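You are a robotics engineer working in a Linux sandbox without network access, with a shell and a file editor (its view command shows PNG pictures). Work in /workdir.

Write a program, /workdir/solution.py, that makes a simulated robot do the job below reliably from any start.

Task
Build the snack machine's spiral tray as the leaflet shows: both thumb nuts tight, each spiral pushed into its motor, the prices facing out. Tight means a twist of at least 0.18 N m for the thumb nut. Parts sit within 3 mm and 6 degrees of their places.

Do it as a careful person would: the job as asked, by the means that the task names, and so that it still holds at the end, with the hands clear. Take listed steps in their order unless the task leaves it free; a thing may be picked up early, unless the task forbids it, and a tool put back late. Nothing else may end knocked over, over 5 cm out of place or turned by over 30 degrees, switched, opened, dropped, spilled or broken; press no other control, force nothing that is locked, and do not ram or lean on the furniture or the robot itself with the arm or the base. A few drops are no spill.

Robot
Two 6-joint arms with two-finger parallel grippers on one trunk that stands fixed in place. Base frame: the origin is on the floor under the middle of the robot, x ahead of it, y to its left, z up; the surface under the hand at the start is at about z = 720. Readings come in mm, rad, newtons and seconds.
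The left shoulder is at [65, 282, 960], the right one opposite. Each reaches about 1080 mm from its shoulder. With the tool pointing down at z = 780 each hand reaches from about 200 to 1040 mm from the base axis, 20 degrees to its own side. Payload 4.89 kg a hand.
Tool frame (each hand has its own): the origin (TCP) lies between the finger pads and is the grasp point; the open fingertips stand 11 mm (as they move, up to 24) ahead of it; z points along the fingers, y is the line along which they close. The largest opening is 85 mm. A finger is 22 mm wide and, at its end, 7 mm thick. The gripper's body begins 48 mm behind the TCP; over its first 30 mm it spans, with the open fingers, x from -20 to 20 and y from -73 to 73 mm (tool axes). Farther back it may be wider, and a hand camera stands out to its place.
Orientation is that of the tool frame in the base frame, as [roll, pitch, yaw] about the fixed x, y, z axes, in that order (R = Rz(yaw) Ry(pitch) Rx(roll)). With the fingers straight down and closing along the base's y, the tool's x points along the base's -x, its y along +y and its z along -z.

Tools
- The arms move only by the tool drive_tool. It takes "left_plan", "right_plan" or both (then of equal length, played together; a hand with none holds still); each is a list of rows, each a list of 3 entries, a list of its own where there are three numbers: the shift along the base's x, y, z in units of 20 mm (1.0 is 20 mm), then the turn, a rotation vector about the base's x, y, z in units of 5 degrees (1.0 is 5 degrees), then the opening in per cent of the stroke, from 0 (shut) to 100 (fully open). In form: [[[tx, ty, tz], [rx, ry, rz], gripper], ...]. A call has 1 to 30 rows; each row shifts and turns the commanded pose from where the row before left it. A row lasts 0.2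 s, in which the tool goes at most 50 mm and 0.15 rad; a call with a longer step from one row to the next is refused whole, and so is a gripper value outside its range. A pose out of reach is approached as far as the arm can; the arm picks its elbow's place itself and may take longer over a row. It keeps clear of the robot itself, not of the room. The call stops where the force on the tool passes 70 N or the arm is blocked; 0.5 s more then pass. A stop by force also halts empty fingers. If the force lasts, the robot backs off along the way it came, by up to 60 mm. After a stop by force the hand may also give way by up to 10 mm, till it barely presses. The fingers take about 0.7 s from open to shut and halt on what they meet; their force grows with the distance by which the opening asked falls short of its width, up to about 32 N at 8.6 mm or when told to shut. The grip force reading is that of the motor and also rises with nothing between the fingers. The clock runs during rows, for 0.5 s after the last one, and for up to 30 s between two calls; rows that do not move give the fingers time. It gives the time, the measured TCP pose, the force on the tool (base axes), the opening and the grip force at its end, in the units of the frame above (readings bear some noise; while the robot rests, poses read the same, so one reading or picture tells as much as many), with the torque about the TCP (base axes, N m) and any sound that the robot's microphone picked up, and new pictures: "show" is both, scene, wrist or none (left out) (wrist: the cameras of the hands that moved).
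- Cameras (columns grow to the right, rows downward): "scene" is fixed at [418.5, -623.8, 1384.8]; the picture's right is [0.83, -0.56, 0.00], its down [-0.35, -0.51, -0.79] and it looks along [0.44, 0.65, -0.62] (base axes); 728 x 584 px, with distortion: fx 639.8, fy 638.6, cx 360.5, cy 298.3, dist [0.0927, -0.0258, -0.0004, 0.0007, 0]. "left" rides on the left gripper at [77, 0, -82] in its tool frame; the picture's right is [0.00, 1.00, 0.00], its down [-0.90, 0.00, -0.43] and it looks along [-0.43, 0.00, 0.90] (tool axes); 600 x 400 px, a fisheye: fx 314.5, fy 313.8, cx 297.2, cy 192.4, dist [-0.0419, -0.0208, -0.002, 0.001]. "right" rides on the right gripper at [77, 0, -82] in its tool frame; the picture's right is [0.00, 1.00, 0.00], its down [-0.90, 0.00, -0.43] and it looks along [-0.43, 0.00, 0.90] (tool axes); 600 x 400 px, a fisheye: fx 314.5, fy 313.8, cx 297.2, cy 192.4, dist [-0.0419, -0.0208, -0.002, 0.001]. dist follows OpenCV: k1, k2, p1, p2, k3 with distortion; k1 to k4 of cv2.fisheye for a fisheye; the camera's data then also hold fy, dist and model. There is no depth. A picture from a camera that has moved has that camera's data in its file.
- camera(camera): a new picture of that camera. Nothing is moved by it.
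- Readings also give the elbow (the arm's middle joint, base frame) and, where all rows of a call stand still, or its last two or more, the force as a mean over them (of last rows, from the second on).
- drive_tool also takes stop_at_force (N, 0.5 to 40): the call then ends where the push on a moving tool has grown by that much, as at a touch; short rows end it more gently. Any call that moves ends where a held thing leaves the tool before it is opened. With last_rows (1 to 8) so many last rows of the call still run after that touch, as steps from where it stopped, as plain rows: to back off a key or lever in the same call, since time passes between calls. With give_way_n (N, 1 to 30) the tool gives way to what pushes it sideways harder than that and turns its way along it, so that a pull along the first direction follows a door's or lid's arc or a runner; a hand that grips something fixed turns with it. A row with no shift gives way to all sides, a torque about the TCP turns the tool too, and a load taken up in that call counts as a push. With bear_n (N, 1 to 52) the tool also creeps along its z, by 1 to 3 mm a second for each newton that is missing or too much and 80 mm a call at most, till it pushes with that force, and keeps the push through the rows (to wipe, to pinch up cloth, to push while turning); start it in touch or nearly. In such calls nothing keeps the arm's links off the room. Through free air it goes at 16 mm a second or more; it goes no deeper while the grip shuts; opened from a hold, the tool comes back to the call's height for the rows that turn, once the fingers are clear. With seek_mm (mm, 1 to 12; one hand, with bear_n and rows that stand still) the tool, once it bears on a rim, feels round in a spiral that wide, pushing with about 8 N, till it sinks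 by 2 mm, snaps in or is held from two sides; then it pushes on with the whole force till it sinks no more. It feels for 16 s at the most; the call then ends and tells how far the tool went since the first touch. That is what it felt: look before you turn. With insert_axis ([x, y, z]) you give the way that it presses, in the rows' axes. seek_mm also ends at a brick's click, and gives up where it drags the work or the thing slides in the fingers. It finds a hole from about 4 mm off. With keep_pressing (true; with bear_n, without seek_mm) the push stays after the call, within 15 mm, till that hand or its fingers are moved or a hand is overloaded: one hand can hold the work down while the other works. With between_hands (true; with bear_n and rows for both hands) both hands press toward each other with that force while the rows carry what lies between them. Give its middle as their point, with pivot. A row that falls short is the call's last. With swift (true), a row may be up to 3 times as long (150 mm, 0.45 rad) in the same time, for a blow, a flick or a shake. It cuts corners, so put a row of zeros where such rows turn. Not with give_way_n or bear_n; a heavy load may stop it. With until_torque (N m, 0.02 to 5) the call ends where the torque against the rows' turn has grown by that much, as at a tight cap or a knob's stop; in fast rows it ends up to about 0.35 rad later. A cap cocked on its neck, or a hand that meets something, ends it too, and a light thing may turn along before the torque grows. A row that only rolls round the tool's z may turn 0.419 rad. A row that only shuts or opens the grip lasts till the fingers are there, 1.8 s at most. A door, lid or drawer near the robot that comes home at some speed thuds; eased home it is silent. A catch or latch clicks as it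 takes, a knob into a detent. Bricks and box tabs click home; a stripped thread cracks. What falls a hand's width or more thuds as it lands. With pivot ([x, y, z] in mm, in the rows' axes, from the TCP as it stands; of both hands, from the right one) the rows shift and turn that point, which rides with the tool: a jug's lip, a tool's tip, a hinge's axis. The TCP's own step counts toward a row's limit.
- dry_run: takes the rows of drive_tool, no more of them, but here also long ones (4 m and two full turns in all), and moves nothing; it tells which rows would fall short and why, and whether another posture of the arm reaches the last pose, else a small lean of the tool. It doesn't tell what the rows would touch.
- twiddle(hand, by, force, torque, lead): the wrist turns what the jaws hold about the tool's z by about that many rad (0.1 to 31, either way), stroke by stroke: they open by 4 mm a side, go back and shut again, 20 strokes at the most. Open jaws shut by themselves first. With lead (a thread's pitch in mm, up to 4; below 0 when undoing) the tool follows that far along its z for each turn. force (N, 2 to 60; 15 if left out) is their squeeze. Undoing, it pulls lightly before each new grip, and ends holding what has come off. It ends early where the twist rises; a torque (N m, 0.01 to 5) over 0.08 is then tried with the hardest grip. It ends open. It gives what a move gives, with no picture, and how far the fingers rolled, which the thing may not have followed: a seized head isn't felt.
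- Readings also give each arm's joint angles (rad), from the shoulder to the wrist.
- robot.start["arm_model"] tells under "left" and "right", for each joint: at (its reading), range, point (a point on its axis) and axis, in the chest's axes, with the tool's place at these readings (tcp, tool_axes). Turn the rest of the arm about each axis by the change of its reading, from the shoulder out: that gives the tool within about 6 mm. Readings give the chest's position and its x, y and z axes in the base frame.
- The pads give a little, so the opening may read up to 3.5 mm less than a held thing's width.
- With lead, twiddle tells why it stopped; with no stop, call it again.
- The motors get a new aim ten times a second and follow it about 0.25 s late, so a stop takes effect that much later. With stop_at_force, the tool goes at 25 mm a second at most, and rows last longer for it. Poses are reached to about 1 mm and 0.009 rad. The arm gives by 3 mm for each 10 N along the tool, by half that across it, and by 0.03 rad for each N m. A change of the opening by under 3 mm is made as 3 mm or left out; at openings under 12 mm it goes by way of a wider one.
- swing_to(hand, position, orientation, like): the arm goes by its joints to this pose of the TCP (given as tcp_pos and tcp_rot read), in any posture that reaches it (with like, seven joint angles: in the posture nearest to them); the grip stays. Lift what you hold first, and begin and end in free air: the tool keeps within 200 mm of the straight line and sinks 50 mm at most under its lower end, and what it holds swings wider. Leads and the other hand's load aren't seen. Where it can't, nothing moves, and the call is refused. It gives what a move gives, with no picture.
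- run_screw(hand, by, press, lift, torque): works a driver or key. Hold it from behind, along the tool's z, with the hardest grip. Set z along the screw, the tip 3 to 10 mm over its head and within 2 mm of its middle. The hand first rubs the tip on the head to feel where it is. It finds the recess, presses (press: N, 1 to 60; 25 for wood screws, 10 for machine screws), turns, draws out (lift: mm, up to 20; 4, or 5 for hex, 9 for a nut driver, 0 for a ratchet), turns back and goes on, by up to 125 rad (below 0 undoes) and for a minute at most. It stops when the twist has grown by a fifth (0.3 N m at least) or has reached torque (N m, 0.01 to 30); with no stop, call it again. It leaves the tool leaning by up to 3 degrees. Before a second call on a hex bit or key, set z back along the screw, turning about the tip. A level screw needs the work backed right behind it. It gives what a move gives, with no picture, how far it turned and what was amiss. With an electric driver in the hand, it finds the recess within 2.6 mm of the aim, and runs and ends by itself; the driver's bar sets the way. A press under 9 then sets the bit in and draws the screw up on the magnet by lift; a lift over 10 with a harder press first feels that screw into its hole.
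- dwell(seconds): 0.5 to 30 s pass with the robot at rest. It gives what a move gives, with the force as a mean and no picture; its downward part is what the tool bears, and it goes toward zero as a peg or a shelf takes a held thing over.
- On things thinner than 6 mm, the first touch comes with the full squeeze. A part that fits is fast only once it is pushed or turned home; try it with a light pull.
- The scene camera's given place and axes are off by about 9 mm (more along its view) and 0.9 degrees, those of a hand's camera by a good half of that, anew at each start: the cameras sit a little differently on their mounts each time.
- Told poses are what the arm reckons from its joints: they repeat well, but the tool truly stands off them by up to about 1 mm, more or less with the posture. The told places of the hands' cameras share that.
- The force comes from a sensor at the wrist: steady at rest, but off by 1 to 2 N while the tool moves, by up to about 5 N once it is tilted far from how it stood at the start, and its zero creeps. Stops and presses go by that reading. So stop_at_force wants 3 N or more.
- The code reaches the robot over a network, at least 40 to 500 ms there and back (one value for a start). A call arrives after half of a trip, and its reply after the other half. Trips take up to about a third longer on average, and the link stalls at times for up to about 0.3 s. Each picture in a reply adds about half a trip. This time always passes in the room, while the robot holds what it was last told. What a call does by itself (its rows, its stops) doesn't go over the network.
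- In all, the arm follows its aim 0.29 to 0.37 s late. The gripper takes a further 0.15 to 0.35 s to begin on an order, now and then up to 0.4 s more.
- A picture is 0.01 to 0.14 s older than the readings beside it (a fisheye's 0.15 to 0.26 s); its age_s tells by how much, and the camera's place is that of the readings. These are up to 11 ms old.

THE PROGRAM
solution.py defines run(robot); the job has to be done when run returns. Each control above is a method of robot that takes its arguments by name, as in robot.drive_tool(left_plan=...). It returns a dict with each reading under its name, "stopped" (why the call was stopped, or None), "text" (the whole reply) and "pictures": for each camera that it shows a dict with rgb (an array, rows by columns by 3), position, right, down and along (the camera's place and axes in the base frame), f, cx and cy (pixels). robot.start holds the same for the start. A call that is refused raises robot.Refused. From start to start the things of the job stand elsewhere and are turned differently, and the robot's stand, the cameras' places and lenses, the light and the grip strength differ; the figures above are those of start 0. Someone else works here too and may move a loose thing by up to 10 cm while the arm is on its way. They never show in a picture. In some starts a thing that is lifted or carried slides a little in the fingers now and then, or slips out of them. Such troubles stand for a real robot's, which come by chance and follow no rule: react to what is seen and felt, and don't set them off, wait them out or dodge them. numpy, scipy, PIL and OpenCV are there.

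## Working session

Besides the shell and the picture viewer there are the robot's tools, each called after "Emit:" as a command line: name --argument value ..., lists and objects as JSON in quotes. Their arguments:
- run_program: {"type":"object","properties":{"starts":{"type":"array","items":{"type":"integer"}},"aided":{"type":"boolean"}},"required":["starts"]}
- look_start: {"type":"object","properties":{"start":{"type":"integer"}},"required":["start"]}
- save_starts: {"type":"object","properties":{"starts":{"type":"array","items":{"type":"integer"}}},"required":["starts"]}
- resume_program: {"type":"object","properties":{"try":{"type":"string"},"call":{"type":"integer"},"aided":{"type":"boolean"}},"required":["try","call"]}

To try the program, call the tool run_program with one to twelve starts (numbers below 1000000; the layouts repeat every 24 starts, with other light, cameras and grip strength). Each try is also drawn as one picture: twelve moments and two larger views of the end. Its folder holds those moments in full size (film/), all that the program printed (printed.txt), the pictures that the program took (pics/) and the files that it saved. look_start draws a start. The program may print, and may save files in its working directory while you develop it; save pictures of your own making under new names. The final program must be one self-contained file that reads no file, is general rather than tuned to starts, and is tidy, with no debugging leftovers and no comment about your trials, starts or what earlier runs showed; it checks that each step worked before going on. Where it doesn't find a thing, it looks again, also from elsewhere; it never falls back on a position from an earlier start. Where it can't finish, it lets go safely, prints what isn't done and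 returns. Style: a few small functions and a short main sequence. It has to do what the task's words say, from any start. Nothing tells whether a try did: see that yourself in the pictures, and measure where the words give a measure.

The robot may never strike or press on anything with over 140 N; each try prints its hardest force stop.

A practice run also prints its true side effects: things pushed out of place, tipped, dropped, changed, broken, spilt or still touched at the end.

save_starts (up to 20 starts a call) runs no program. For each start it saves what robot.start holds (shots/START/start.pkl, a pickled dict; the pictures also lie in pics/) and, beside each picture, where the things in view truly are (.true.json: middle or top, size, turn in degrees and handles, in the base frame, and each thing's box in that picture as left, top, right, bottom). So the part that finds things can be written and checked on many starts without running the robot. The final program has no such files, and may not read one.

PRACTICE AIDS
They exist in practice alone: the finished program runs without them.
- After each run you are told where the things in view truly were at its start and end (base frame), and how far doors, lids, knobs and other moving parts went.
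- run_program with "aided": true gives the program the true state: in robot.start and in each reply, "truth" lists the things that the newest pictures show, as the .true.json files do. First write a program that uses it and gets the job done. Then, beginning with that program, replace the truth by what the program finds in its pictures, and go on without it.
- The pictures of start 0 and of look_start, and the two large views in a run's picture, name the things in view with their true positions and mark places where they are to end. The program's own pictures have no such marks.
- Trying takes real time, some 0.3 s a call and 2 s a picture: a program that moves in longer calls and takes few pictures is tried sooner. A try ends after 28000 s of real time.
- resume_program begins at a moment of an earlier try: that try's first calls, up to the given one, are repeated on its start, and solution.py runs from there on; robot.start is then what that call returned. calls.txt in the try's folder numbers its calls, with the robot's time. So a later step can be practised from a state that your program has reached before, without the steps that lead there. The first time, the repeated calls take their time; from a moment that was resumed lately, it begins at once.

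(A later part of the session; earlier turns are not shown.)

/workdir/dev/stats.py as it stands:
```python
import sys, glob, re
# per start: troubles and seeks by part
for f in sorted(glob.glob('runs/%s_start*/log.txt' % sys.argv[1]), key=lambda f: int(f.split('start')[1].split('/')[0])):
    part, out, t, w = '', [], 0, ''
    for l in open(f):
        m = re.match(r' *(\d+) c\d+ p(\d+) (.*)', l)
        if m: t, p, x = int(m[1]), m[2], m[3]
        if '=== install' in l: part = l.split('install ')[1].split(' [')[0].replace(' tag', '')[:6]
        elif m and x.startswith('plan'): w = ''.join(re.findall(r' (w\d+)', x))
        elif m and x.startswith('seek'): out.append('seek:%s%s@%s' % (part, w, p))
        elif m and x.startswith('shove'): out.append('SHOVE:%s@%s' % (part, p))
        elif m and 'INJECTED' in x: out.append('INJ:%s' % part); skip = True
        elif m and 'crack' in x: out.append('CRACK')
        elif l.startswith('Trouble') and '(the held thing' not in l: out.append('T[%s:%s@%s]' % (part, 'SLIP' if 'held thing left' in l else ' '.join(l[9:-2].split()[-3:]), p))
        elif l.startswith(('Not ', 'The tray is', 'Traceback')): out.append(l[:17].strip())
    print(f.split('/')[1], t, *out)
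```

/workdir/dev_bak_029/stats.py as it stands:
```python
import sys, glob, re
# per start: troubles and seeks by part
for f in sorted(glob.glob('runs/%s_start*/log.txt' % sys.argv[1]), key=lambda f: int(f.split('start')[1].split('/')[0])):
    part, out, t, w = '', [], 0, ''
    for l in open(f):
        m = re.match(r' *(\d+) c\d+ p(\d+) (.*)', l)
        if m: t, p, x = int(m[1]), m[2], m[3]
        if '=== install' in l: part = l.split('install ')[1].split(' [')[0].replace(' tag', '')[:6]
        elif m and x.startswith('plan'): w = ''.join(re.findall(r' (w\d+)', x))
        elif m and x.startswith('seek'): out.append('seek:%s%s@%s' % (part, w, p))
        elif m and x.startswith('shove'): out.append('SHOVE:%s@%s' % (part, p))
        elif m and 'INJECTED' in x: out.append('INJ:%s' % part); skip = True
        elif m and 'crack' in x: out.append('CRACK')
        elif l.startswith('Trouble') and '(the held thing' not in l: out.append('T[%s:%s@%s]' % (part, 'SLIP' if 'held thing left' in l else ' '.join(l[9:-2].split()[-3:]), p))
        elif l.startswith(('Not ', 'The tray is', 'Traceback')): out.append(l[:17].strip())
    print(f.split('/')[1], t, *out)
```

Emit:
run_program --starts '[96,97,98,99,101,103,104,107,110,112,113,118]'

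```text
start 96: the program ran to its end; ended at 1991 s after 843 calls; force stops 0; side effects: none; picture: runs/030_start96/film.png
truly, at the start (base frame, mm): spiral tray middle [815.0, 136.0, 763.0], turned -89.0 degrees; spiral motor middle [745.0, -340.0, 748.0], turned 26.0 degrees; spiral motor middle [600.0, -231.0, 748.0], turned 113.0 degrees; spiral motor middle [880.0, -304.0, 748.0], turned -36.0 degrees; spiral motor middle [999.0, -281.0, 748.0], turned -140.0 degrees; clamp bar middle [604.0, 184.0, 726.0], turned -72.0 degrees; wire spiral middle [627.0, 492.0, 750.0], turned 173.0 degrees; wire spiral middle [706.0, 483.0, 750.0], turned 173.0 degrees; wire spiral middle [786.0, 474.0, 750.0], turned 173.0 degrees; wire spiral middle [865.0, 465.0, 750.0], turned 173.0 degrees; lane divider middle [710.0, -158.0, 754.0], turned 15.0 degrees; lane divider middle [744.0, -149.0, 754.0], turned 15.0 degrees; lane divider middle [778.0, -141.0, 754.0], turned 15.0 degrees; blue price tag middle [843.0, -103.0, 744.0], turned -86.0 degrees; purple price tag middle [889.0, -191.0, 744.0], turned -86.0 degrees; orange price tag middle [849.0, -193.0, 744.0], turned -86.0 degrees
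truly, at the end (base frame, mm): spiral tray middle [695.0, 138.0, 763.0], turned -89.0 degrees; spiral motor middle [793.0, 28.0, 754.0], turned -89.0 degrees; spiral motor middle [787.0, 254.0, 754.0], turned -89.0 degrees; spiral motor middle [789.0, 179.0, 754.0], turned -88.0 degrees; spiral motor middle [790.0, 103.0, 754.0], turned -88.0 degrees; clamp bar middle [790.0, 141.0, 788.0], turned -89.0 degrees; wire spiral middle [704.0, 100.0, 750.0], turned -88.0 degrees; wire spiral middle [699.0, 250.0, 750.0], turned -88.0 degrees; wire spiral middle [702.0, 176.0, 751.0], turned -88.0 degrees; wire spiral middle [706.0, 25.0, 750.0], turned -88.0 degrees; lane divider middle [684.0, 63.0, 752.0], turned 92.0 degrees; lane divider middle [683.0, 138.0, 752.0], turned 92.0 degrees; lane divider middle [680.0, 213.0, 752.0], turned -89.0 degrees; blue price tag middle [583.0, 248.0, 742.0], turned -88.0 degrees; purple price tag middle [585.0, 173.0, 742.0], turned -88.0 degrees; orange price tag middle [587.0, 98.0, 742.0], turned -88.0 degrees
Trouble: the right arm did not arrive (stopped in row 5 (right hand): the held thing left the tool; the commanded pose is now the measured one).
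Trouble: the right arm did not arrive (stopped in row 5 (right hand): the held thing left the tool; the commanded pose is now the measured one).
The tray is built.

start 97: the program ran to its end; ended at 1696 s after 648 calls; force stops 0; side effects: none; picture: runs/030_start97/film.png
truly, at the start (base frame, mm): spiral tray middle [781.0, 112.0, 763.0], turned -88.0 degrees; spiral motor middle [595.0, -348.0, 748.0], turned 124.0 degrees; spiral motor middle [772.0, -282.0, 748.0], turned 150.0 degrees; spiral motor middle [677.0, -354.0, 748.0], turned 69.0 degrees; spiral motor middle [714.0, -139.0, 748.0], turned -28.0 degrees; clamp bar middle [605.0, 92.0, 726.0], turned -90.0 degrees; wire spiral middle [613.0, 401.0, 750.0], turned -170.0 degrees; wire spiral middle [691.0, 415.0, 750.0], turned -170.0 degrees; wire spiral middle [758.0, 508.0, 750.0], turned -170.0 degrees; wire spiral middle [849.0, 442.0, 750.0], turned -170.0 degrees; lane divider middle [576.0, -174.0, 754.0], turned -9.0 degrees; lane divider middle [611.0, -180.0, 754.0], turned -9.0 degrees; lane divider middle [645.0, -185.0, 754.0], turned -9.0 degrees; blue price tag middle [857.0, -113.0, 744.0], turned -99.0 degrees; purple price tag middle [884.0, -208.0, 744.0], turned -99.0 degrees; orange price tag middle [844.0, -202.0, 744.0], turned -99.0 degrees
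truly, at the end (base frame, mm): spiral tray middle [698.0, 114.0, 763.0], turned -88.0 degrees; spiral motor middle [798.0, 5.0, 754.0], turned -88.0 degrees; spiral motor middle [792.0, 155.0, 754.0], turned -87.0 degrees; spiral motor middle [794.0, 81.0, 754.0], turned -88.0 degrees; spiral motor middle [789.0, 230.0, 754.0], turned -88.0 degrees; clamp bar middle [792.0, 118.0, 788.0], turned -88.0 degrees; wire spiral middle [705.0, 151.0, 750.0], turned -87.0 degrees; wire spiral middle [702.0, 225.0, 750.0], turned -87.0 degrees; wire spiral middle [710.0, 1.0, 750.0], turned -88.0 degrees; wire spiral middle [708.0, 76.0, 751.0], turned -88.0 degrees; lane divider middle [688.0, 39.0, 752.0], turned 92.0 degrees; lane divider middle [683.0, 188.0, 752.0], turned 92.0 degrees; lane divider middle [686.0, 113.0, 752.0], turned 92.0 degrees; blue price tag middle [586.0, 222.0, 742.0], turned -87.0 degrees; purple price tag middle [588.0, 147.0, 742.0], turned -88.0 degrees; orange price tag middle [591.0, 73.0, 742.0], turned -88.0 degrees
The tray is built.

start 98: the program ran to its end; ended at 1895 s after 752 calls; force stops 0; side effects: none; picture: runs/030_start98/film.png
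truly, at the start (base frame, mm): spiral tray middle [831.0, 120.0, 763.0], turned -97.0 degrees; spiral motor middle [805.0, -101.0, 748.0], turned 78.0 degrees; spiral motor middle [938.0, -305.0, 748.0], turned 137.0 degrees; spiral motor middle [844.0, -325.0, 748.0], turned -98.0 degrees; spiral motor middle [1065.0, -158.0, 748.0], turned 133.0 degrees; clamp bar middle [651.0, 88.0, 726.0], turned -86.0 degrees; wire spiral middle [685.0, 435.0, 750.0], turned -160.0 degrees; wire spiral middle [760.0, 462.0, 750.0], turned -160.0 degrees; wire spiral middle [836.0, 490.0, 750.0], turned -160.0 degrees; wire spiral middle [911.0, 517.0, 750.0], turned -160.0 degrees; lane divider middle [636.0, -169.0, 754.0], turned -15.0 degrees; lane divider middle [670.0, -178.0, 754.0], turned -15.0 degrees; lane divider middle [704.0, -187.0, 754.0], turned -15.0 degrees; blue price tag middle [892.0, -100.0, 744.0], turned -106.0 degrees; purple price tag middle [906.0, -197.0, 744.0], turned -106.0 degrees; orange price tag middle [867.0, -187.0, 744.0], turned -106.0 degrees
truly, at the end (base frame, mm): spiral tray middle [709.0, 121.0, 763.0], turned -96.0 degrees; spiral motor middle [815.0, 223.0, 754.0], turned -96.0 degrees; spiral motor middle [791.0, -1.0, 754.0], turned -96.0 degrees; spiral motor middle [799.0, 75.0, 754.0], turned -96.0 degrees; spiral motor middle [807.0, 149.0, 754.0], turned -96.0 degrees; clamp bar middle [804.0, 111.0, 788.0], turned -96.0 degrees; wire spiral middle [728.0, 232.0, 751.0], turned -95.0 degrees; wire spiral middle [720.0, 157.0, 750.0], turned -96.0 degrees; wire spiral middle [712.0, 83.0, 751.0], turned -95.0 degrees; wire spiral middle [705.0, 7.0, 751.0], turned -96.0 degrees; lane divider middle [704.0, 197.0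, 752.0], turned 84.0 degrees; lane divider middle [697.0, 122.0, 752.0], turned 84.0 degrees; lane divider middle [688.0, 41.0, 744.0], turned 84.0 degrees; blue price tag middle [892.0, -100.0, 744.0], turned -106.0 degrees; purple price tag middle [906.0, -197.0, 744.0], turned -106.0 degrees; orange price tag middle [867.0, -187.0, 744.0], turned -106.0 degrees
Trouble: the left arm did not arrive (stopped in row 20 (left hand): the held thing left the tool; the commanded pose is now the measured one).
Trouble: the divider is out of reach.
Trouble: the divider is out of reach.
Trouble: the divider is out of reach.
Trouble: the divider is out of reach.
Trouble: the divider is out of reach.
Trouble: the divider is out of reach.
Not done: the same step failed again and again. Still to fit: divider, blue tag, purple tag, orange tag, green tag

start 99: the program ran to its end; ended at 2142 s after 845 calls; force stops 0; side effects: none; picture: runs/030_start99/film.png
truly, at the start (base frame, mm): spiral tray middle [814.0, 180.0, 763.0], turned -94.0 degrees; spiral motor middle [763.0, -184.0, 748.0], turned -125.0 degrees; spiral motor middle [631.0, -255.0, 748.0], turned 140.0 degrees; spiral motor middle [998.0, -174.0, 748.0], turned -92.0 degrees; spiral motor middle [801.0, -292.0, 748.0], turned -53.0 degrees; clamp bar middle [630.0, 171.0, 726.0], turned -94.0 degrees; wire spiral middle [677.0, 516.0, 750.0], turned 171.0 degrees; wire spiral middle [756.0, 504.0, 750.0], turned 171.0 degrees; wire spiral middle [835.0, 492.0, 750.0], turned 171.0 degrees; wire spiral middle [1054.0, 502.0, 744.0], turned 137.0 degrees; lane divider middle [617.0, -91.0, 754.0], turned 4.0 degrees; lane divider middle [652.0, -89.0, 754.0], turned 4.0 degrees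; lane divider middle [687.0, -86.0, 754.0], turned 4.0 degrees; blue price tag middle [856.0, -108.0, 744.0], turned -103.0 degrees; purple price tag middle [876.0, -204.0, 744.0], turned -103.0 degrees; orange price tag middle [837.0, -196.0, 744.0], turned -103.0 degrees
truly, at the end (base frame, mm): spiral tray middle [703.0, 181.0, 763.0], turned -94.0 degrees; spiral motor middle [805.0, 287.0, 754.0], turned -94.0 degrees; spiral motor middle [795.0, 137.0, 754.0], turned -94.0 degrees; spiral motor middle [800.0, 212.0, 754.0], turned -94.0 degrees; spiral motor middle [790.0, 62.0, 754.0], turned -94.0 degrees; clamp bar middle [798.0, 176.0, 788.0], turned -94.0 degrees; wire spiral middle [713.0, 216.0, 750.0], turned -93.0 degrees; wire spiral middle [717.0, 293.0, 750.0], turned -94.0 degrees; wire spiral middle [708.0, 142.0, 750.0], turned -94.0 degrees; wire spiral middle [704.0, 67.0, 751.0], turned -93.0 degrees; lane divider middle [686.0, 107.0, 752.0], turned 86.0 degrees; lane divider middle [690.0, 182.0, 752.0], turned 86.0 degrees; lane divider middle [695.0, 256.0, 752.0], turned 86.0 degrees; blue price tag middle [601.0, 300.0, 742.0], turned -93.0 degrees; purple price tag middle [597.0, 225.0, 742.0], turned -94.0 degrees; orange price tag middle [592.0, 151.0, 742.0], turned -94.0 degrees
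Trouble: something is in the way of the fingers.
Trouble: the left arm did not arrive (stopped in row 5 (left hand): the held thing left the tool; the commanded pose is now the measured one).
The tray is built.

start 101: the program ran to its end; ended at 1940 s after 678 calls; force stops 0; side effects: none; picture: runs/030_start101/film.png
truly, at the start (base frame, mm): spiral tray middle [834.0, 195.0, 763.0], turned -94.0 degrees; spiral motor middle [998.0, -124.0, 748.0], turned -137.0 degrees; spiral motor middle [912.0, -239.0, 748.0], turned 93.0 degrees; spiral motor middle [832.0, -210.0, 748.0], turned 23.0 degrees; spiral motor middle [759.0, -174.0, 748.0], turned 105.0 degrees; clamp bar middle [630.0, 252.0, 726.0], turned -98.0 degrees; wire spiral middle [750.0, 514.0, 750.0], turned -179.0 degrees; wire spiral middle [830.0, 516.0, 750.0], turned -179.0 degrees; wire spiral middle [910.0, 517.0, 750.0], turned -179.0 degrees; wire spiral middle [990.0, 519.0, 750.0], turned -179.0 degrees; lane divider middle [621.0, -140.0, 754.0], turned -9.0 degrees; lane divider middle [656.0, -146.0, 754.0], turned -9.0 degrees; lane divider middle [690.0, -151.0, 754.0], turned -9.0 degrees; blue price tag middle [899.0, -42.0, 744.0], turned -95.0 degrees; purple price tag middle [931.0, -135.0, 744.0], turned -95.0 degrees; orange price tag middle [891.0, -132.0, 744.0], turned -95.0 degrees
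truly, at the end (base frame, mm): spiral tray middle [703.0, 198.0, 763.0], turned -93.0 degrees; spiral motor middle [804.0, 305.0, 754.0], turned -93.0 degrees; spiral motor middle [790.0, 79.0, 754.0], turned -93.0 degrees; spiral motor middle [795.0, 155.0, 754.0], turned -94.0 degrees; spiral motor middle [799.0, 230.0, 754.0], turned -93.0 degrees; clamp bar middle [797.0, 192.0, 788.0], turned 87.0 degrees; wire spiral middle [717.0, 308.0, 750.0], turned -93.0 degrees; wire spiral middle [713.0, 233.0, 751.0], turned -93.0 degrees; wire spiral middle [708.0, 158.0, 750.0], turned -93.0 degrees; wire spiral middle [704.0, 83.0, 750.0], turned -93.0 degrees; lane divider middle [695.0, 274.0, 752.0], turned 87.0 degrees; lane divider middle [690.0, 198.0, 752.0], turned 87.0 degrees; lane divider middle [686.0, 124.0, 752.0], turned 86.0 degrees; blue price tag middle [601.0, 316.0, 742.0], turned -93.0 degrees; purple price tag middle [596.0, 241.0, 742.0], turned -94.0 degrees; orange price tag middle [592.0, 167.0, 742.0], turned -93.0 degrees
The tray is built.

start 103: the program ran to its end; ended at 2415 s after 831 calls; force stops 0; side effects: none; picture: runs/030_start103/film.png
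truly, at the start (base frame, mm): spiral tray middle [792.0, 165.0, 763.0], turned -92.0 degrees; spiral motor middle [744.0, -215.0, 748.0], turned -149.0 degrees; spiral motor middle [1005.0, -184.0, 748.0], turned -71.0 degrees; spiral motor middle [647.0, -300.0, 748.0], turned -127.0 degrees; spiral motor middle [727.0, -141.0, 748.0], turned 84.0 degrees; clamp bar middle [617.0, 222.0, 726.0], turned -88.0 degrees; wire spiral middle [617.0, 487.0, 750.0], turned 179.0 degrees; wire spiral middle [697.0, 486.0, 750.0], turned 179.0 degrees; wire spiral middle [777.0, 484.0, 750.0], turned 179.0 degrees; wire spiral middle [1054.0, 514.0, 744.0], turned 113.0 degrees; lane divider middle [593.0, -115.0, 754.0], turned 0.0 degrees; lane divider middle [628.0, -115.0, 754.0], turned 0.0 degrees; lane divider middle [663.0, -115.0, 754.0], turned 0.0 degrees; blue price tag middle [807.0, -55.0, 744.0], turned -91.0 degrees; purple price tag middle [846.0, -146.0, 744.0], turned -91.0 degrees; orange price tag middle [806.0, -145.0, 744.0], turned -91.0 degrees
truly, at the end (base frame, mm): spiral tray middle [699.0, 166.0, 763.0], turned -92.0 degrees; spiral motor middle [796.0, 201.0, 754.0], turned -92.0 degrees; spiral motor middle [793.0, 125.0, 754.0], turned -92.0 degrees; spiral motor middle [790.0, 51.0, 754.0], turned -92.0 degrees; spiral motor middle [798.0, 275.0, 754.0], turned -92.0 degrees; clamp bar middle [794.0, 163.0, 788.0], turned -92.0 degrees; wire spiral middle [706.0, 127.0, 750.0], turned -92.0 degrees; wire spiral middle [712.0, 279.0, 751.0], turned -92.0 degrees; wire spiral middle [708.0, 203.0, 750.0], turned -92.0 degrees; wire spiral middle [703.0, 54.0, 750.0], turned -92.0 degrees; lane divider middle [685.0, 92.0, 752.0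], turned 88.0 degrees; lane divider middle [687.0, 167.0, 752.0], turned 88.0 degrees; lane divider middle [689.0, 242.0, 752.0], turned 88.0 degrees; blue price tag middle [595.0, 283.0, 742.0], turned -92.0 degrees; purple price tag middle [592.0, 207.0, 742.0], turned -92.0 degrees; orange price tag middle [590.0, 132.0, 742.0], turned -91.0 degrees
Trouble: the left arm did not arrive (stopped in row 5 (left hand): the held thing left the tool; the commanded pose is now the measured one).
Trouble: the left arm did not arrive (stopped in row 7 (left hand): the held thing left the tool; the commanded pose is now the measured one).
The tray is built.

start 104: the program ran to its end; ended at 1654 s after 663 calls; force stops 0; side effects: none; picture: runs/030_start104/film.png
truly, at the start (base frame, mm): spiral tray middle [816.0, 175.0, 763.0], turned -99.0 degrees; spiral motor middle [1019.0, -175.0, 748.0], turned 19.0 degrees; spiral motor middle [780.0, -71.0, 748.0], turned 8.0 degrees; spiral motor middle [930.0, -226.0, 748.0], turned -160.0 degrees; spiral motor middle [798.0, -140.0, 748.0], turned 72.0 degrees; clamp bar middle [628.0, 165.0, 726.0], turned -92.0 degrees; wire spiral middle [689.0, 507.0, 750.0], turned 171.0 degrees; wire spiral middle [768.0, 495.0, 750.0], turned 171.0 degrees; wire spiral middle [847.0, 483.0, 750.0], turned 171.0 degrees; wire spiral middle [926.0, 471.0, 750.0], turned 171.0 degrees; lane divider middle [628.0, -136.0, 754.0], turned 2.0 degrees; lane divider middle [663.0, -135.0, 754.0], turned 2.0 degrees; lane divider middle [698.0, -134.0, 754.0], turned 2.0 degrees; blue price tag middle [896.0, -52.0, 744.0], turned -92.0 degrees; purple price tag middle [933.0, -144.0, 744.0], turned -92.0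 degrees; orange price tag middle [893.0, -142.0, 744.0], turned -92.0 degrees
truly, at the end (base frame, mm): spiral tray middle [716.0, 176.0, 763.0], turned -98.0 degrees; spiral motor middle [804.0, 125.0, 754.0], turned -98.0 degrees; spiral motor middle [826.0, 273.0, 754.0], turned -98.0 degrees; spiral motor middle [793.0, 51.0, 754.0], turned -99.0 degrees; spiral motor middle [815.0, 199.0, 754.0], turned -98.0 degrees; clamp bar middle [810.0, 162.0, 788.0], turned 82.0 degrees; wire spiral middle [730.0, 212.0, 750.0], turned -98.0 degrees; wire spiral middle [740.0, 286.0, 750.0], turned -98.0 degrees; wire spiral middle [719.0, 138.0, 750.0], turned -98.0 degrees; wire spiral middle [709.0, 64.0, 750.0], turned -98.0 degrees; lane divider middle [693.0, 103.0, 752.0], turned 82.0 degrees; lane divider middle [704.0, 177.0, 752.0], turned 82.0 degrees; lane divider middle [715.0, 251.0, 752.0], turned 82.0 degrees; blue price tag middle [625.0, 303.0, 742.0], turned -98.0 degrees; purple price tag middle [615.0, 228.0, 742.0], turned -98.0 degrees; orange price tag middle [604.0, 154.0, 742.0], turned -98.0 degrees
The tray is built.

start 107: the program ran to its end; ended at 1680 s after 653 calls; force stops 0; side effects: none; picture: runs/030_start107/film.png
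truly, at the start (base frame, mm): spiral tray middle [775.0, 174.0, 763.0], turned -86.0 degrees; spiral motor middle [1022.0, -127.0, 748.0], turned -174.0 degrees; spiral motor middle [814.0, -155.0, 748.0], turned -75.0 degrees; spiral motor middle [822.0, -318.0, 748.0], turned 4.0 degrees; spiral motor middle [816.0, -253.0, 748.0], turned 134.0 degrees; clamp bar middle [604.0, 104.0, 726.0], turned 89.0 degrees; wire spiral middle [742.0, 511.0, 750.0], turned -177.0 degrees; wire spiral middle [822.0, 515.0, 750.0], turned -177.0 degrees; wire spiral middle [902.0, 520.0, 750.0], turned -177.0 degrees; wire spiral middle [982.0, 525.0, 750.0], turned -177.0 degrees; lane divider middle [668.0, -128.0, 754.0], turned 15.0 degrees; lane divider middle [702.0, -119.0, 754.0], turned 15.0 degrees; lane divider middle [736.0, -110.0, 754.0], turned 15.0 degrees; blue price tag middle [910.0, -80.0, 744.0], turned -88.0 degrees; purple price tag middle [953.0, -168.0, 744.0], turned -88.0 degrees; orange price tag middle [913.0, -170.0, 744.0], turned -88.0 degrees
truly, at the end (base frame, mm): spiral tray middle [704.0, 173.0, 763.0], turned -86.0 degrees; spiral motor middle [795.0, 216.0, 754.0], turned -87.0 degrees; spiral motor middle [791.0, 291.0, 754.0], turned -86.0 degrees; spiral motor middle [806.0, 67.0, 754.0], turned -86.0 degrees; spiral motor middle [800.0, 142.0, 754.0], turned -86.0 degrees; clamp bar middle [798.0, 179.0, 788.0], turned 94.0 degrees; wire spiral middle [704.0, 286.0, 750.0], turned -86.0 degrees; wire spiral middle [709.0, 212.0, 750.0], turned -86.0 degrees; wire spiral middle [714.0, 136.0, 750.0], turned -86.0 degrees; wire spiral middle [719.0, 62.0, 751.0], turned -87.0 degrees; lane divider middle [696.0, 97.0, 752.0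], turned 94.0 degrees; lane divider middle [691.0, 173.0, 752.0], turned 94.0 degrees; lane divider middle [686.0, 247.0, 752.0], turned 93.0 degrees; blue price tag middle [588.0, 279.0, 742.0], turned -86.0 degrees; purple price tag middle [593.0, 203.0, 742.0], turned -86.0 degrees; orange price tag middle [598.0, 129.0, 742.0], turned -86.0 degrees
The tray is built.

start 110: the program ran to its end; ended at 1745 s after 689 calls; force stops 0; side effects: none; picture: runs/030_start110/film.png
truly, at the start (base frame, mm): spiral tray middle [774.0, 119.0, 763.0], turned -93.0 degrees; spiral motor middle [928.0, -120.0, 748.0], turned -158.0 degrees; spiral motor middle [760.0, -186.0, 748.0], turned -12.0 degrees; spiral motor middle [791.0, -286.0, 748.0], turned -170.0 degrees; spiral motor middle [776.0, -372.0, 748.0], turned -9.0 degrees; clamp bar middle [611.0, 121.0, 726.0], turned 90.0 degrees; wire spiral middle [633.0, 462.0, 750.0], turned 178.0 degrees; wire spiral middle [712.0, 459.0, 750.0], turned 178.0 degrees; wire spiral middle [792.0, 455.0, 750.0], turned 178.0 degrees; wire spiral middle [963.0, 430.0, 748.0], turned 77.0 degrees; lane divider middle [585.0, -208.0, 754.0], turned 11.0 degrees; lane divider middle [619.0, -202.0, 754.0], turned 11.0 degrees; lane divider middle [653.0, -195.0, 754.0], turned 11.0 degrees; blue price tag middle [818.0, -105.0, 744.0], turned -87.0 degrees; purple price tag middle [862.0, -193.0, 744.0], turned -87.0 degrees; orange price tag middle [822.0, -195.0, 744.0], turned -87.0 degrees
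truly, at the end (base frame, mm): spiral tray middle [703.0, 121.0, 763.0], turned -92.0 degrees; spiral motor middle [802.0, 229.0, 754.0], turned -93.0 degrees; spiral motor middle [799.0, 154.0, 754.0], turned -92.0 degrees; spiral motor middle [795.0, 80.0, 754.0], turned -92.0 degrees; spiral motor middle [793.0, 4.0, 754.0], turned -92.0 degrees; clamp bar middle [798.0, 117.0, 788.0], turned 87.0 degrees; wire spiral middle [709.0, 84.0, 750.0], turned -92.0 degrees; wire spiral middle [715.0, 233.0, 750.0], turned -92.0 degrees; wire spiral middle [712.0, 158.0, 750.0], turned -93.0 degrees; wire spiral middle [705.0, 7.0, 750.0], turned -92.0 degrees; lane divider middle [686.0, 46.0, 752.0], turned 88.0 degrees; lane divider middle [690.0, 122.0, 752.0], turned 87.0 degrees; lane divider middle [693.0, 197.0, 752.0], turned 88.0 degrees; blue price tag middle [599.0, 238.0, 742.0], turned -92.0 degrees; purple price tag middle [595.0, 163.0, 742.0], turned -92.0 degrees; orange price tag middle [592.0, 87.0, 742.0], turned -92.0 degrees
The tray is built.

start 112: the program ran to its end; ended at 2481 s after 903 calls; force stops 0; side effects: none; picture: runs/030_start112/film.png
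truly, at the start (base frame, mm): spiral tray middle [838.0, 226.0, 763.0], turned -99.0 degrees; spiral motor middle [865.0, -199.0, 748.0], turned -45.0 degrees; spiral motor middle [748.0, -240.0, 748.0], turned 178.0 degrees; spiral motor middle [1051.0, -42.0, 748.0], turned -57.0 degrees; spiral motor middle [959.0, -210.0, 748.0], turned 135.0 degrees; clamp bar middle [632.0, 211.0, 726.0], turned -86.0 degrees; wire spiral middle [662.0, 574.0, 750.0], turned 171.0 degrees; wire spiral middle [741.0, 561.0, 750.0], turned 171.0 degrees; wire spiral middle [820.0, 548.0, 750.0], turned 171.0 degrees; wire spiral middle [899.0, 535.0, 750.0], turned 171.0 degrees; lane divider middle [624.0, -56.0, 754.0], turned -5.0 degrees; lane divider middle [659.0, -60.0, 754.0], turned -5.0 degrees; lane divider middle [694.0, -63.0, 754.0], turned -5.0 degrees; blue price tag middle [886.0, -8.0, 744.0], turned -95.0 degrees; purple price tag middle [919.0, -101.0, 744.0], turned -95.0 degrees; orange price tag middle [879.0, -98.0, 744.0], turned -95.0 degrees
truly, at the end (base frame, mm): spiral tray middle [715.0, 228.0, 763.0], turned -99.0 degrees; spiral motor middle [814.0, 251.0, 754.0], turned -98.0 degrees; spiral motor middle [792.0, 102.0, 754.0], turned -99.0 degrees; spiral motor middle [826.0, 325.0, 754.0], turned -99.0 degrees; spiral motor middle [803.0, 177.0, 754.0], turned -99.0 degrees; clamp bar middle [809.0, 214.0, 788.0], turned 82.0 degrees; wire spiral middle [717.0, 191.0, 750.0], turned -99.0 degrees; wire spiral middle [739.0, 338.0, 751.0], turned -98.0 degrees; wire spiral middle [728.0, 264.0, 750.0], turned -99.0 degrees; wire spiral middle [705.0, 114.0, 751.0], turned -98.0 degrees; lane divider middle [692.0, 155.0, 752.0], turned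 81.0 degrees; lane divider middle [702.0, 230.0, 752.0], turned 81.0 degrees; lane divider middle [713.0, 304.0, 752.0], turned 82.0 degrees; blue price tag middle [624.0, 355.0, 742.0], turned -99.0 degrees; purple price tag middle [613.0, 281.0, 742.0], turned -98.0 degrees; orange price tag middle [602.0, 207.0, 742.0], turned -98.0 degrees
Trouble: the spiral does not go in.
Trouble: the left arm did not arrive (stopped in row 5 (left hand): the held thing left the tool; the commanded pose is now the measured one).
The tray is built.

start 113: the program ran to its end; ended at 1913 s after 729 calls; force stops 0; side effects: none; picture: runs/030_start113/film.png
truly, at the start (base frame, mm): spiral tray middle [817.0, 182.0, 763.0], turned -89.0 degrees; spiral motor middle [1028.0, -210.0, 748.0], turned 168.0 degrees; spiral motor middle [786.0, -234.0, 748.0], turned 77.0 degrees; spiral motor middle [888.0, -279.0, 748.0], turned -86.0 degrees; spiral motor middle [802.0, -26.0, 748.0], turned 23.0 degrees; clamp bar middle [665.0, 232.0, 726.0], turned -91.0 degrees; wire spiral middle [681.0, 532.0, 750.0], turned 171.0 degrees; wire spiral middle [760.0, 519.0, 750.0], turned 171.0 degrees; wire spiral middle [839.0, 506.0, 750.0], turned 171.0 degrees; wire spiral middle [918.0, 494.0, 750.0], turned 171.0 degrees; lane divider middle [625.0, -139.0, 754.0], turned 10.0 degrees; lane divider middle [659.0, -133.0, 754.0], turned 10.0 degrees; lane divider middle [694.0, -127.0, 754.0], turned 10.0 degrees; blue price tag middle [905.0, -41.0, 744.0], turned -82.0 degrees; purple price tag middle [957.0, -124.0, 744.0], turned -82.0 degrees; orange price tag middle [918.0, -130.0, 744.0], turned -82.0 degrees
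truly, at the end (base frame, mm): spiral tray middle [765.0, 181.0, 763.0], turned -89.0 degrees; spiral motor middle [860.0, 144.0, 754.0], turned -89.0 degrees; spiral motor middle [859.0, 220.0, 754.0], turned -89.0 degrees; spiral motor middle [861.0, 69.0, 754.0], turned -89.0 degrees; spiral motor middle [858.0, 294.0, 754.0], turned -89.0 degrees; clamp bar middle [860.0, 181.0, 788.0], turned -89.0 degrees; wire spiral middle [774.0, 68.0, 751.0], turned -89.0 degrees; wire spiral middle [771.0, 293.0, 750.0], turned -89.0 degrees; wire spiral middle [768.0, 219.0, 751.0], turned -89.0 degrees; wire spiral middle [773.0, 143.0, 750.0], turned -89.0 degrees; lane divider middle [753.0, 106.0, 752.0], turned 91.0 degrees; lane divider middle [752.0, 181.0, 752.0], turned 91.0 degrees; lane divider middle [751.0, 256.0, 752.0], turned 90.0 degrees; blue price tag middle [655.0, 292.0, 742.0], turned -89.0 degrees; purple price tag middle [656.0, 217.0, 742.0], turned -89.0 degrees; orange price tag middle [657.0, 143.0, 742.0], turned -90.0 degrees
The tray is built.

start 118: the program ran to its end; ended at 1928 s after 743 calls; force stops 0; side effects: none; picture: runs/030_start118/film.png
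truly, at the start (base frame, mm): spiral tray middle [892.0, 191.0, 763.0], turned -92.0 degrees; spiral motor middle [959.0, -277.0, 748.0], turned -103.0 degrees; spiral motor middle [691.0, -242.0, 748.0], turned 2.0 degrees; spiral motor middle [785.0, -83.0, 748.0], turned 91.0 degrees; spiral motor middle [847.0, -13.0, 748.0], turned -158.0 degrees; clamp bar middle [715.0, 148.0, 726.0], turned -91.0 degrees; wire spiral middle [721.0, 476.0, 750.0], turned -180.0 degrees; wire spiral middle [801.0, 476.0, 750.0], turned -180.0 degrees; wire spiral middle [881.0, 476.0, 750.0], turned -180.0 degrees; wire spiral middle [1109.0, 429.0, 744.0], turned 73.0 degrees; lane divider middle [659.0, -100.0, 754.0], turned 2.0 degrees; lane divider middle [694.0, -99.0, 754.0], turned 2.0 degrees; lane divider middle [729.0, -98.0, 754.0], turned 2.0 degrees; blue price tag middle [946.0, -59.0, 744.0], turned -112.0 degrees; purple price tag middle [950.0, -158.0, 744.0], turned -112.0 degrees; orange price tag middle [913.0, -143.0, 744.0], turned -112.0 degrees
truly, at the end (base frame, mm): spiral tray middle [698.0, 191.0, 763.0], turned -91.0 degrees; spiral motor middle [789.0, 77.0, 754.0], turned -91.0 degrees; spiral motor middle [791.0, 151.0, 754.0], turned -91.0 degrees; spiral motor middle [793.0, 226.0, 754.0], turned -91.0 degrees; spiral motor middle [794.0, 301.0, 754.0], turned -91.0 degrees; clamp bar middle [793.0, 188.0, 788.0], turned -91.0 degrees; wire spiral middle [708.0, 303.0, 750.0], turned -91.0 degrees; wire spiral middle [706.0, 227.0, 750.0], turned -90.0 degrees; wire spiral middle [704.0, 152.0, 750.0], turned -91.0 degrees; wire spiral middle [702.0, 78.0, 751.0], turned -91.0 degrees; lane divider middle [685.0, 191.0, 752.0],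 turned 89.0 degrees; lane divider middle [687.0, 266.0, 752.0], turned 89.0 degrees; lane divider middle [683.0, 116.0, 752.0], turned 89.0 degrees; blue price tag middle [591.0, 305.0, 742.0], turned -91.0 degrees; purple price tag middle [589.0, 231.0, 742.0], turned -91.0 degrees; orange price tag middle [588.0, 156.0, 742.0], turned -91.0 degrees
Trouble: the jaws missed the spiral.
The tray is built.
```

```bash
cd /workdir && ls && ls dev && cp -r dev dev_bak_030 2>/dev/null; wc -l dev/p*.py solution.py; cat dev/build.sh; python dev/stats.py 030
```

```text
dev
dev_bak_021
dev_bak_022
dev_bak_024
dev_bak_025
dev_bak_026
dev_bak_029
pics
runs
shots
solution.py
start0
ba.py
build.sh
cam.py
corr0.npy
corr1.npy
corr2.npy
exams.py
exp.sh
found0.pkl
found1.pkl
found10.pkl
found11.pkl
found13.pkl
found14.pkl
found16.pkl
found19.pkl
found2.pkl
found22.pkl
found3.pkl
found4.pkl
found9.pkl
geo.py
geo2.py
geo3.py
lib0.py
log.py
look1.py
mounts.pkl
mounts_old.pkl
o1.py
p1_shapes.py
p2_vision.py
p3_arms.py
p4_job.py
resume.sh
rv.py
sheet.py
stats.py
sub.py
t_cal.py
t_col.py
t_det.py
t_div.py
t_ex.py
t_far.py
t_far2.py
t_far3.py
t_far4.py
t_plan.py
t_plan2.py
t_roll.py
t_roll2.py
t_search.py
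t_track.py
t_track2.py
tv.py
x_drop.py
x_flat.py
   350 dev/p1_shapes.py
   423 dev/p2_vision.py
   320 dev/p3_arms.py
   602 dev/p4_job.py
  1784 solution.py
  3479 total
#!/bin/bash
cd /workdir; cat dev/p1_shapes.py dev/p2_vision.py dev/p3_arms.py dev/p4_job.py > solution.py
[ "$1" = final ] || cat dev/log.py "$@" >> solution.py
python -c "import solution"
030_start96 1981 T[motor:SLIP@52] T[motor:SLIP@75] seek:nutw28@118 The tray is built
030_start97 1686 seek:motorw28@40 The tray is built
030_start98 1880 T[divide:SLIP@131] T[divide:out of reach@148] T[divide:out of reach@165] T[divide:out of reach@182] T[divide:out of reach@199] T[divide:out of reach@216] T[divide:out of reach@233] Not done: the sam
030_start99 2130 T[bar:of the fingers@22] seek:nutw28@91 T[spiral:SLIP@138] The tray is built
030_start101 1931 The tray is built
030_start103 2406 seek:nutw28@73 T[spiral:SLIP@89] T[spiral:SLIP@133] The tray is built
030_start104 1644 The tray is built
030_start107 1669 seek:barw30@61 seek:nutw28@68 The tray is built
030_start110 1734 seek:motorw28@33 seek:nutw28@77 The tray is built
030_start112 2469 seek:nutw28@73 T[spiral:not go in@101] T[spiral:SLIP@119] seek:dividew4@172 seek:dividew4@179 The tray is built
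030_start113 1901 seek:motorw28@40 The tray is built
030_start118 1918 T[spiral:missed the spiral@107] The tray is built
```

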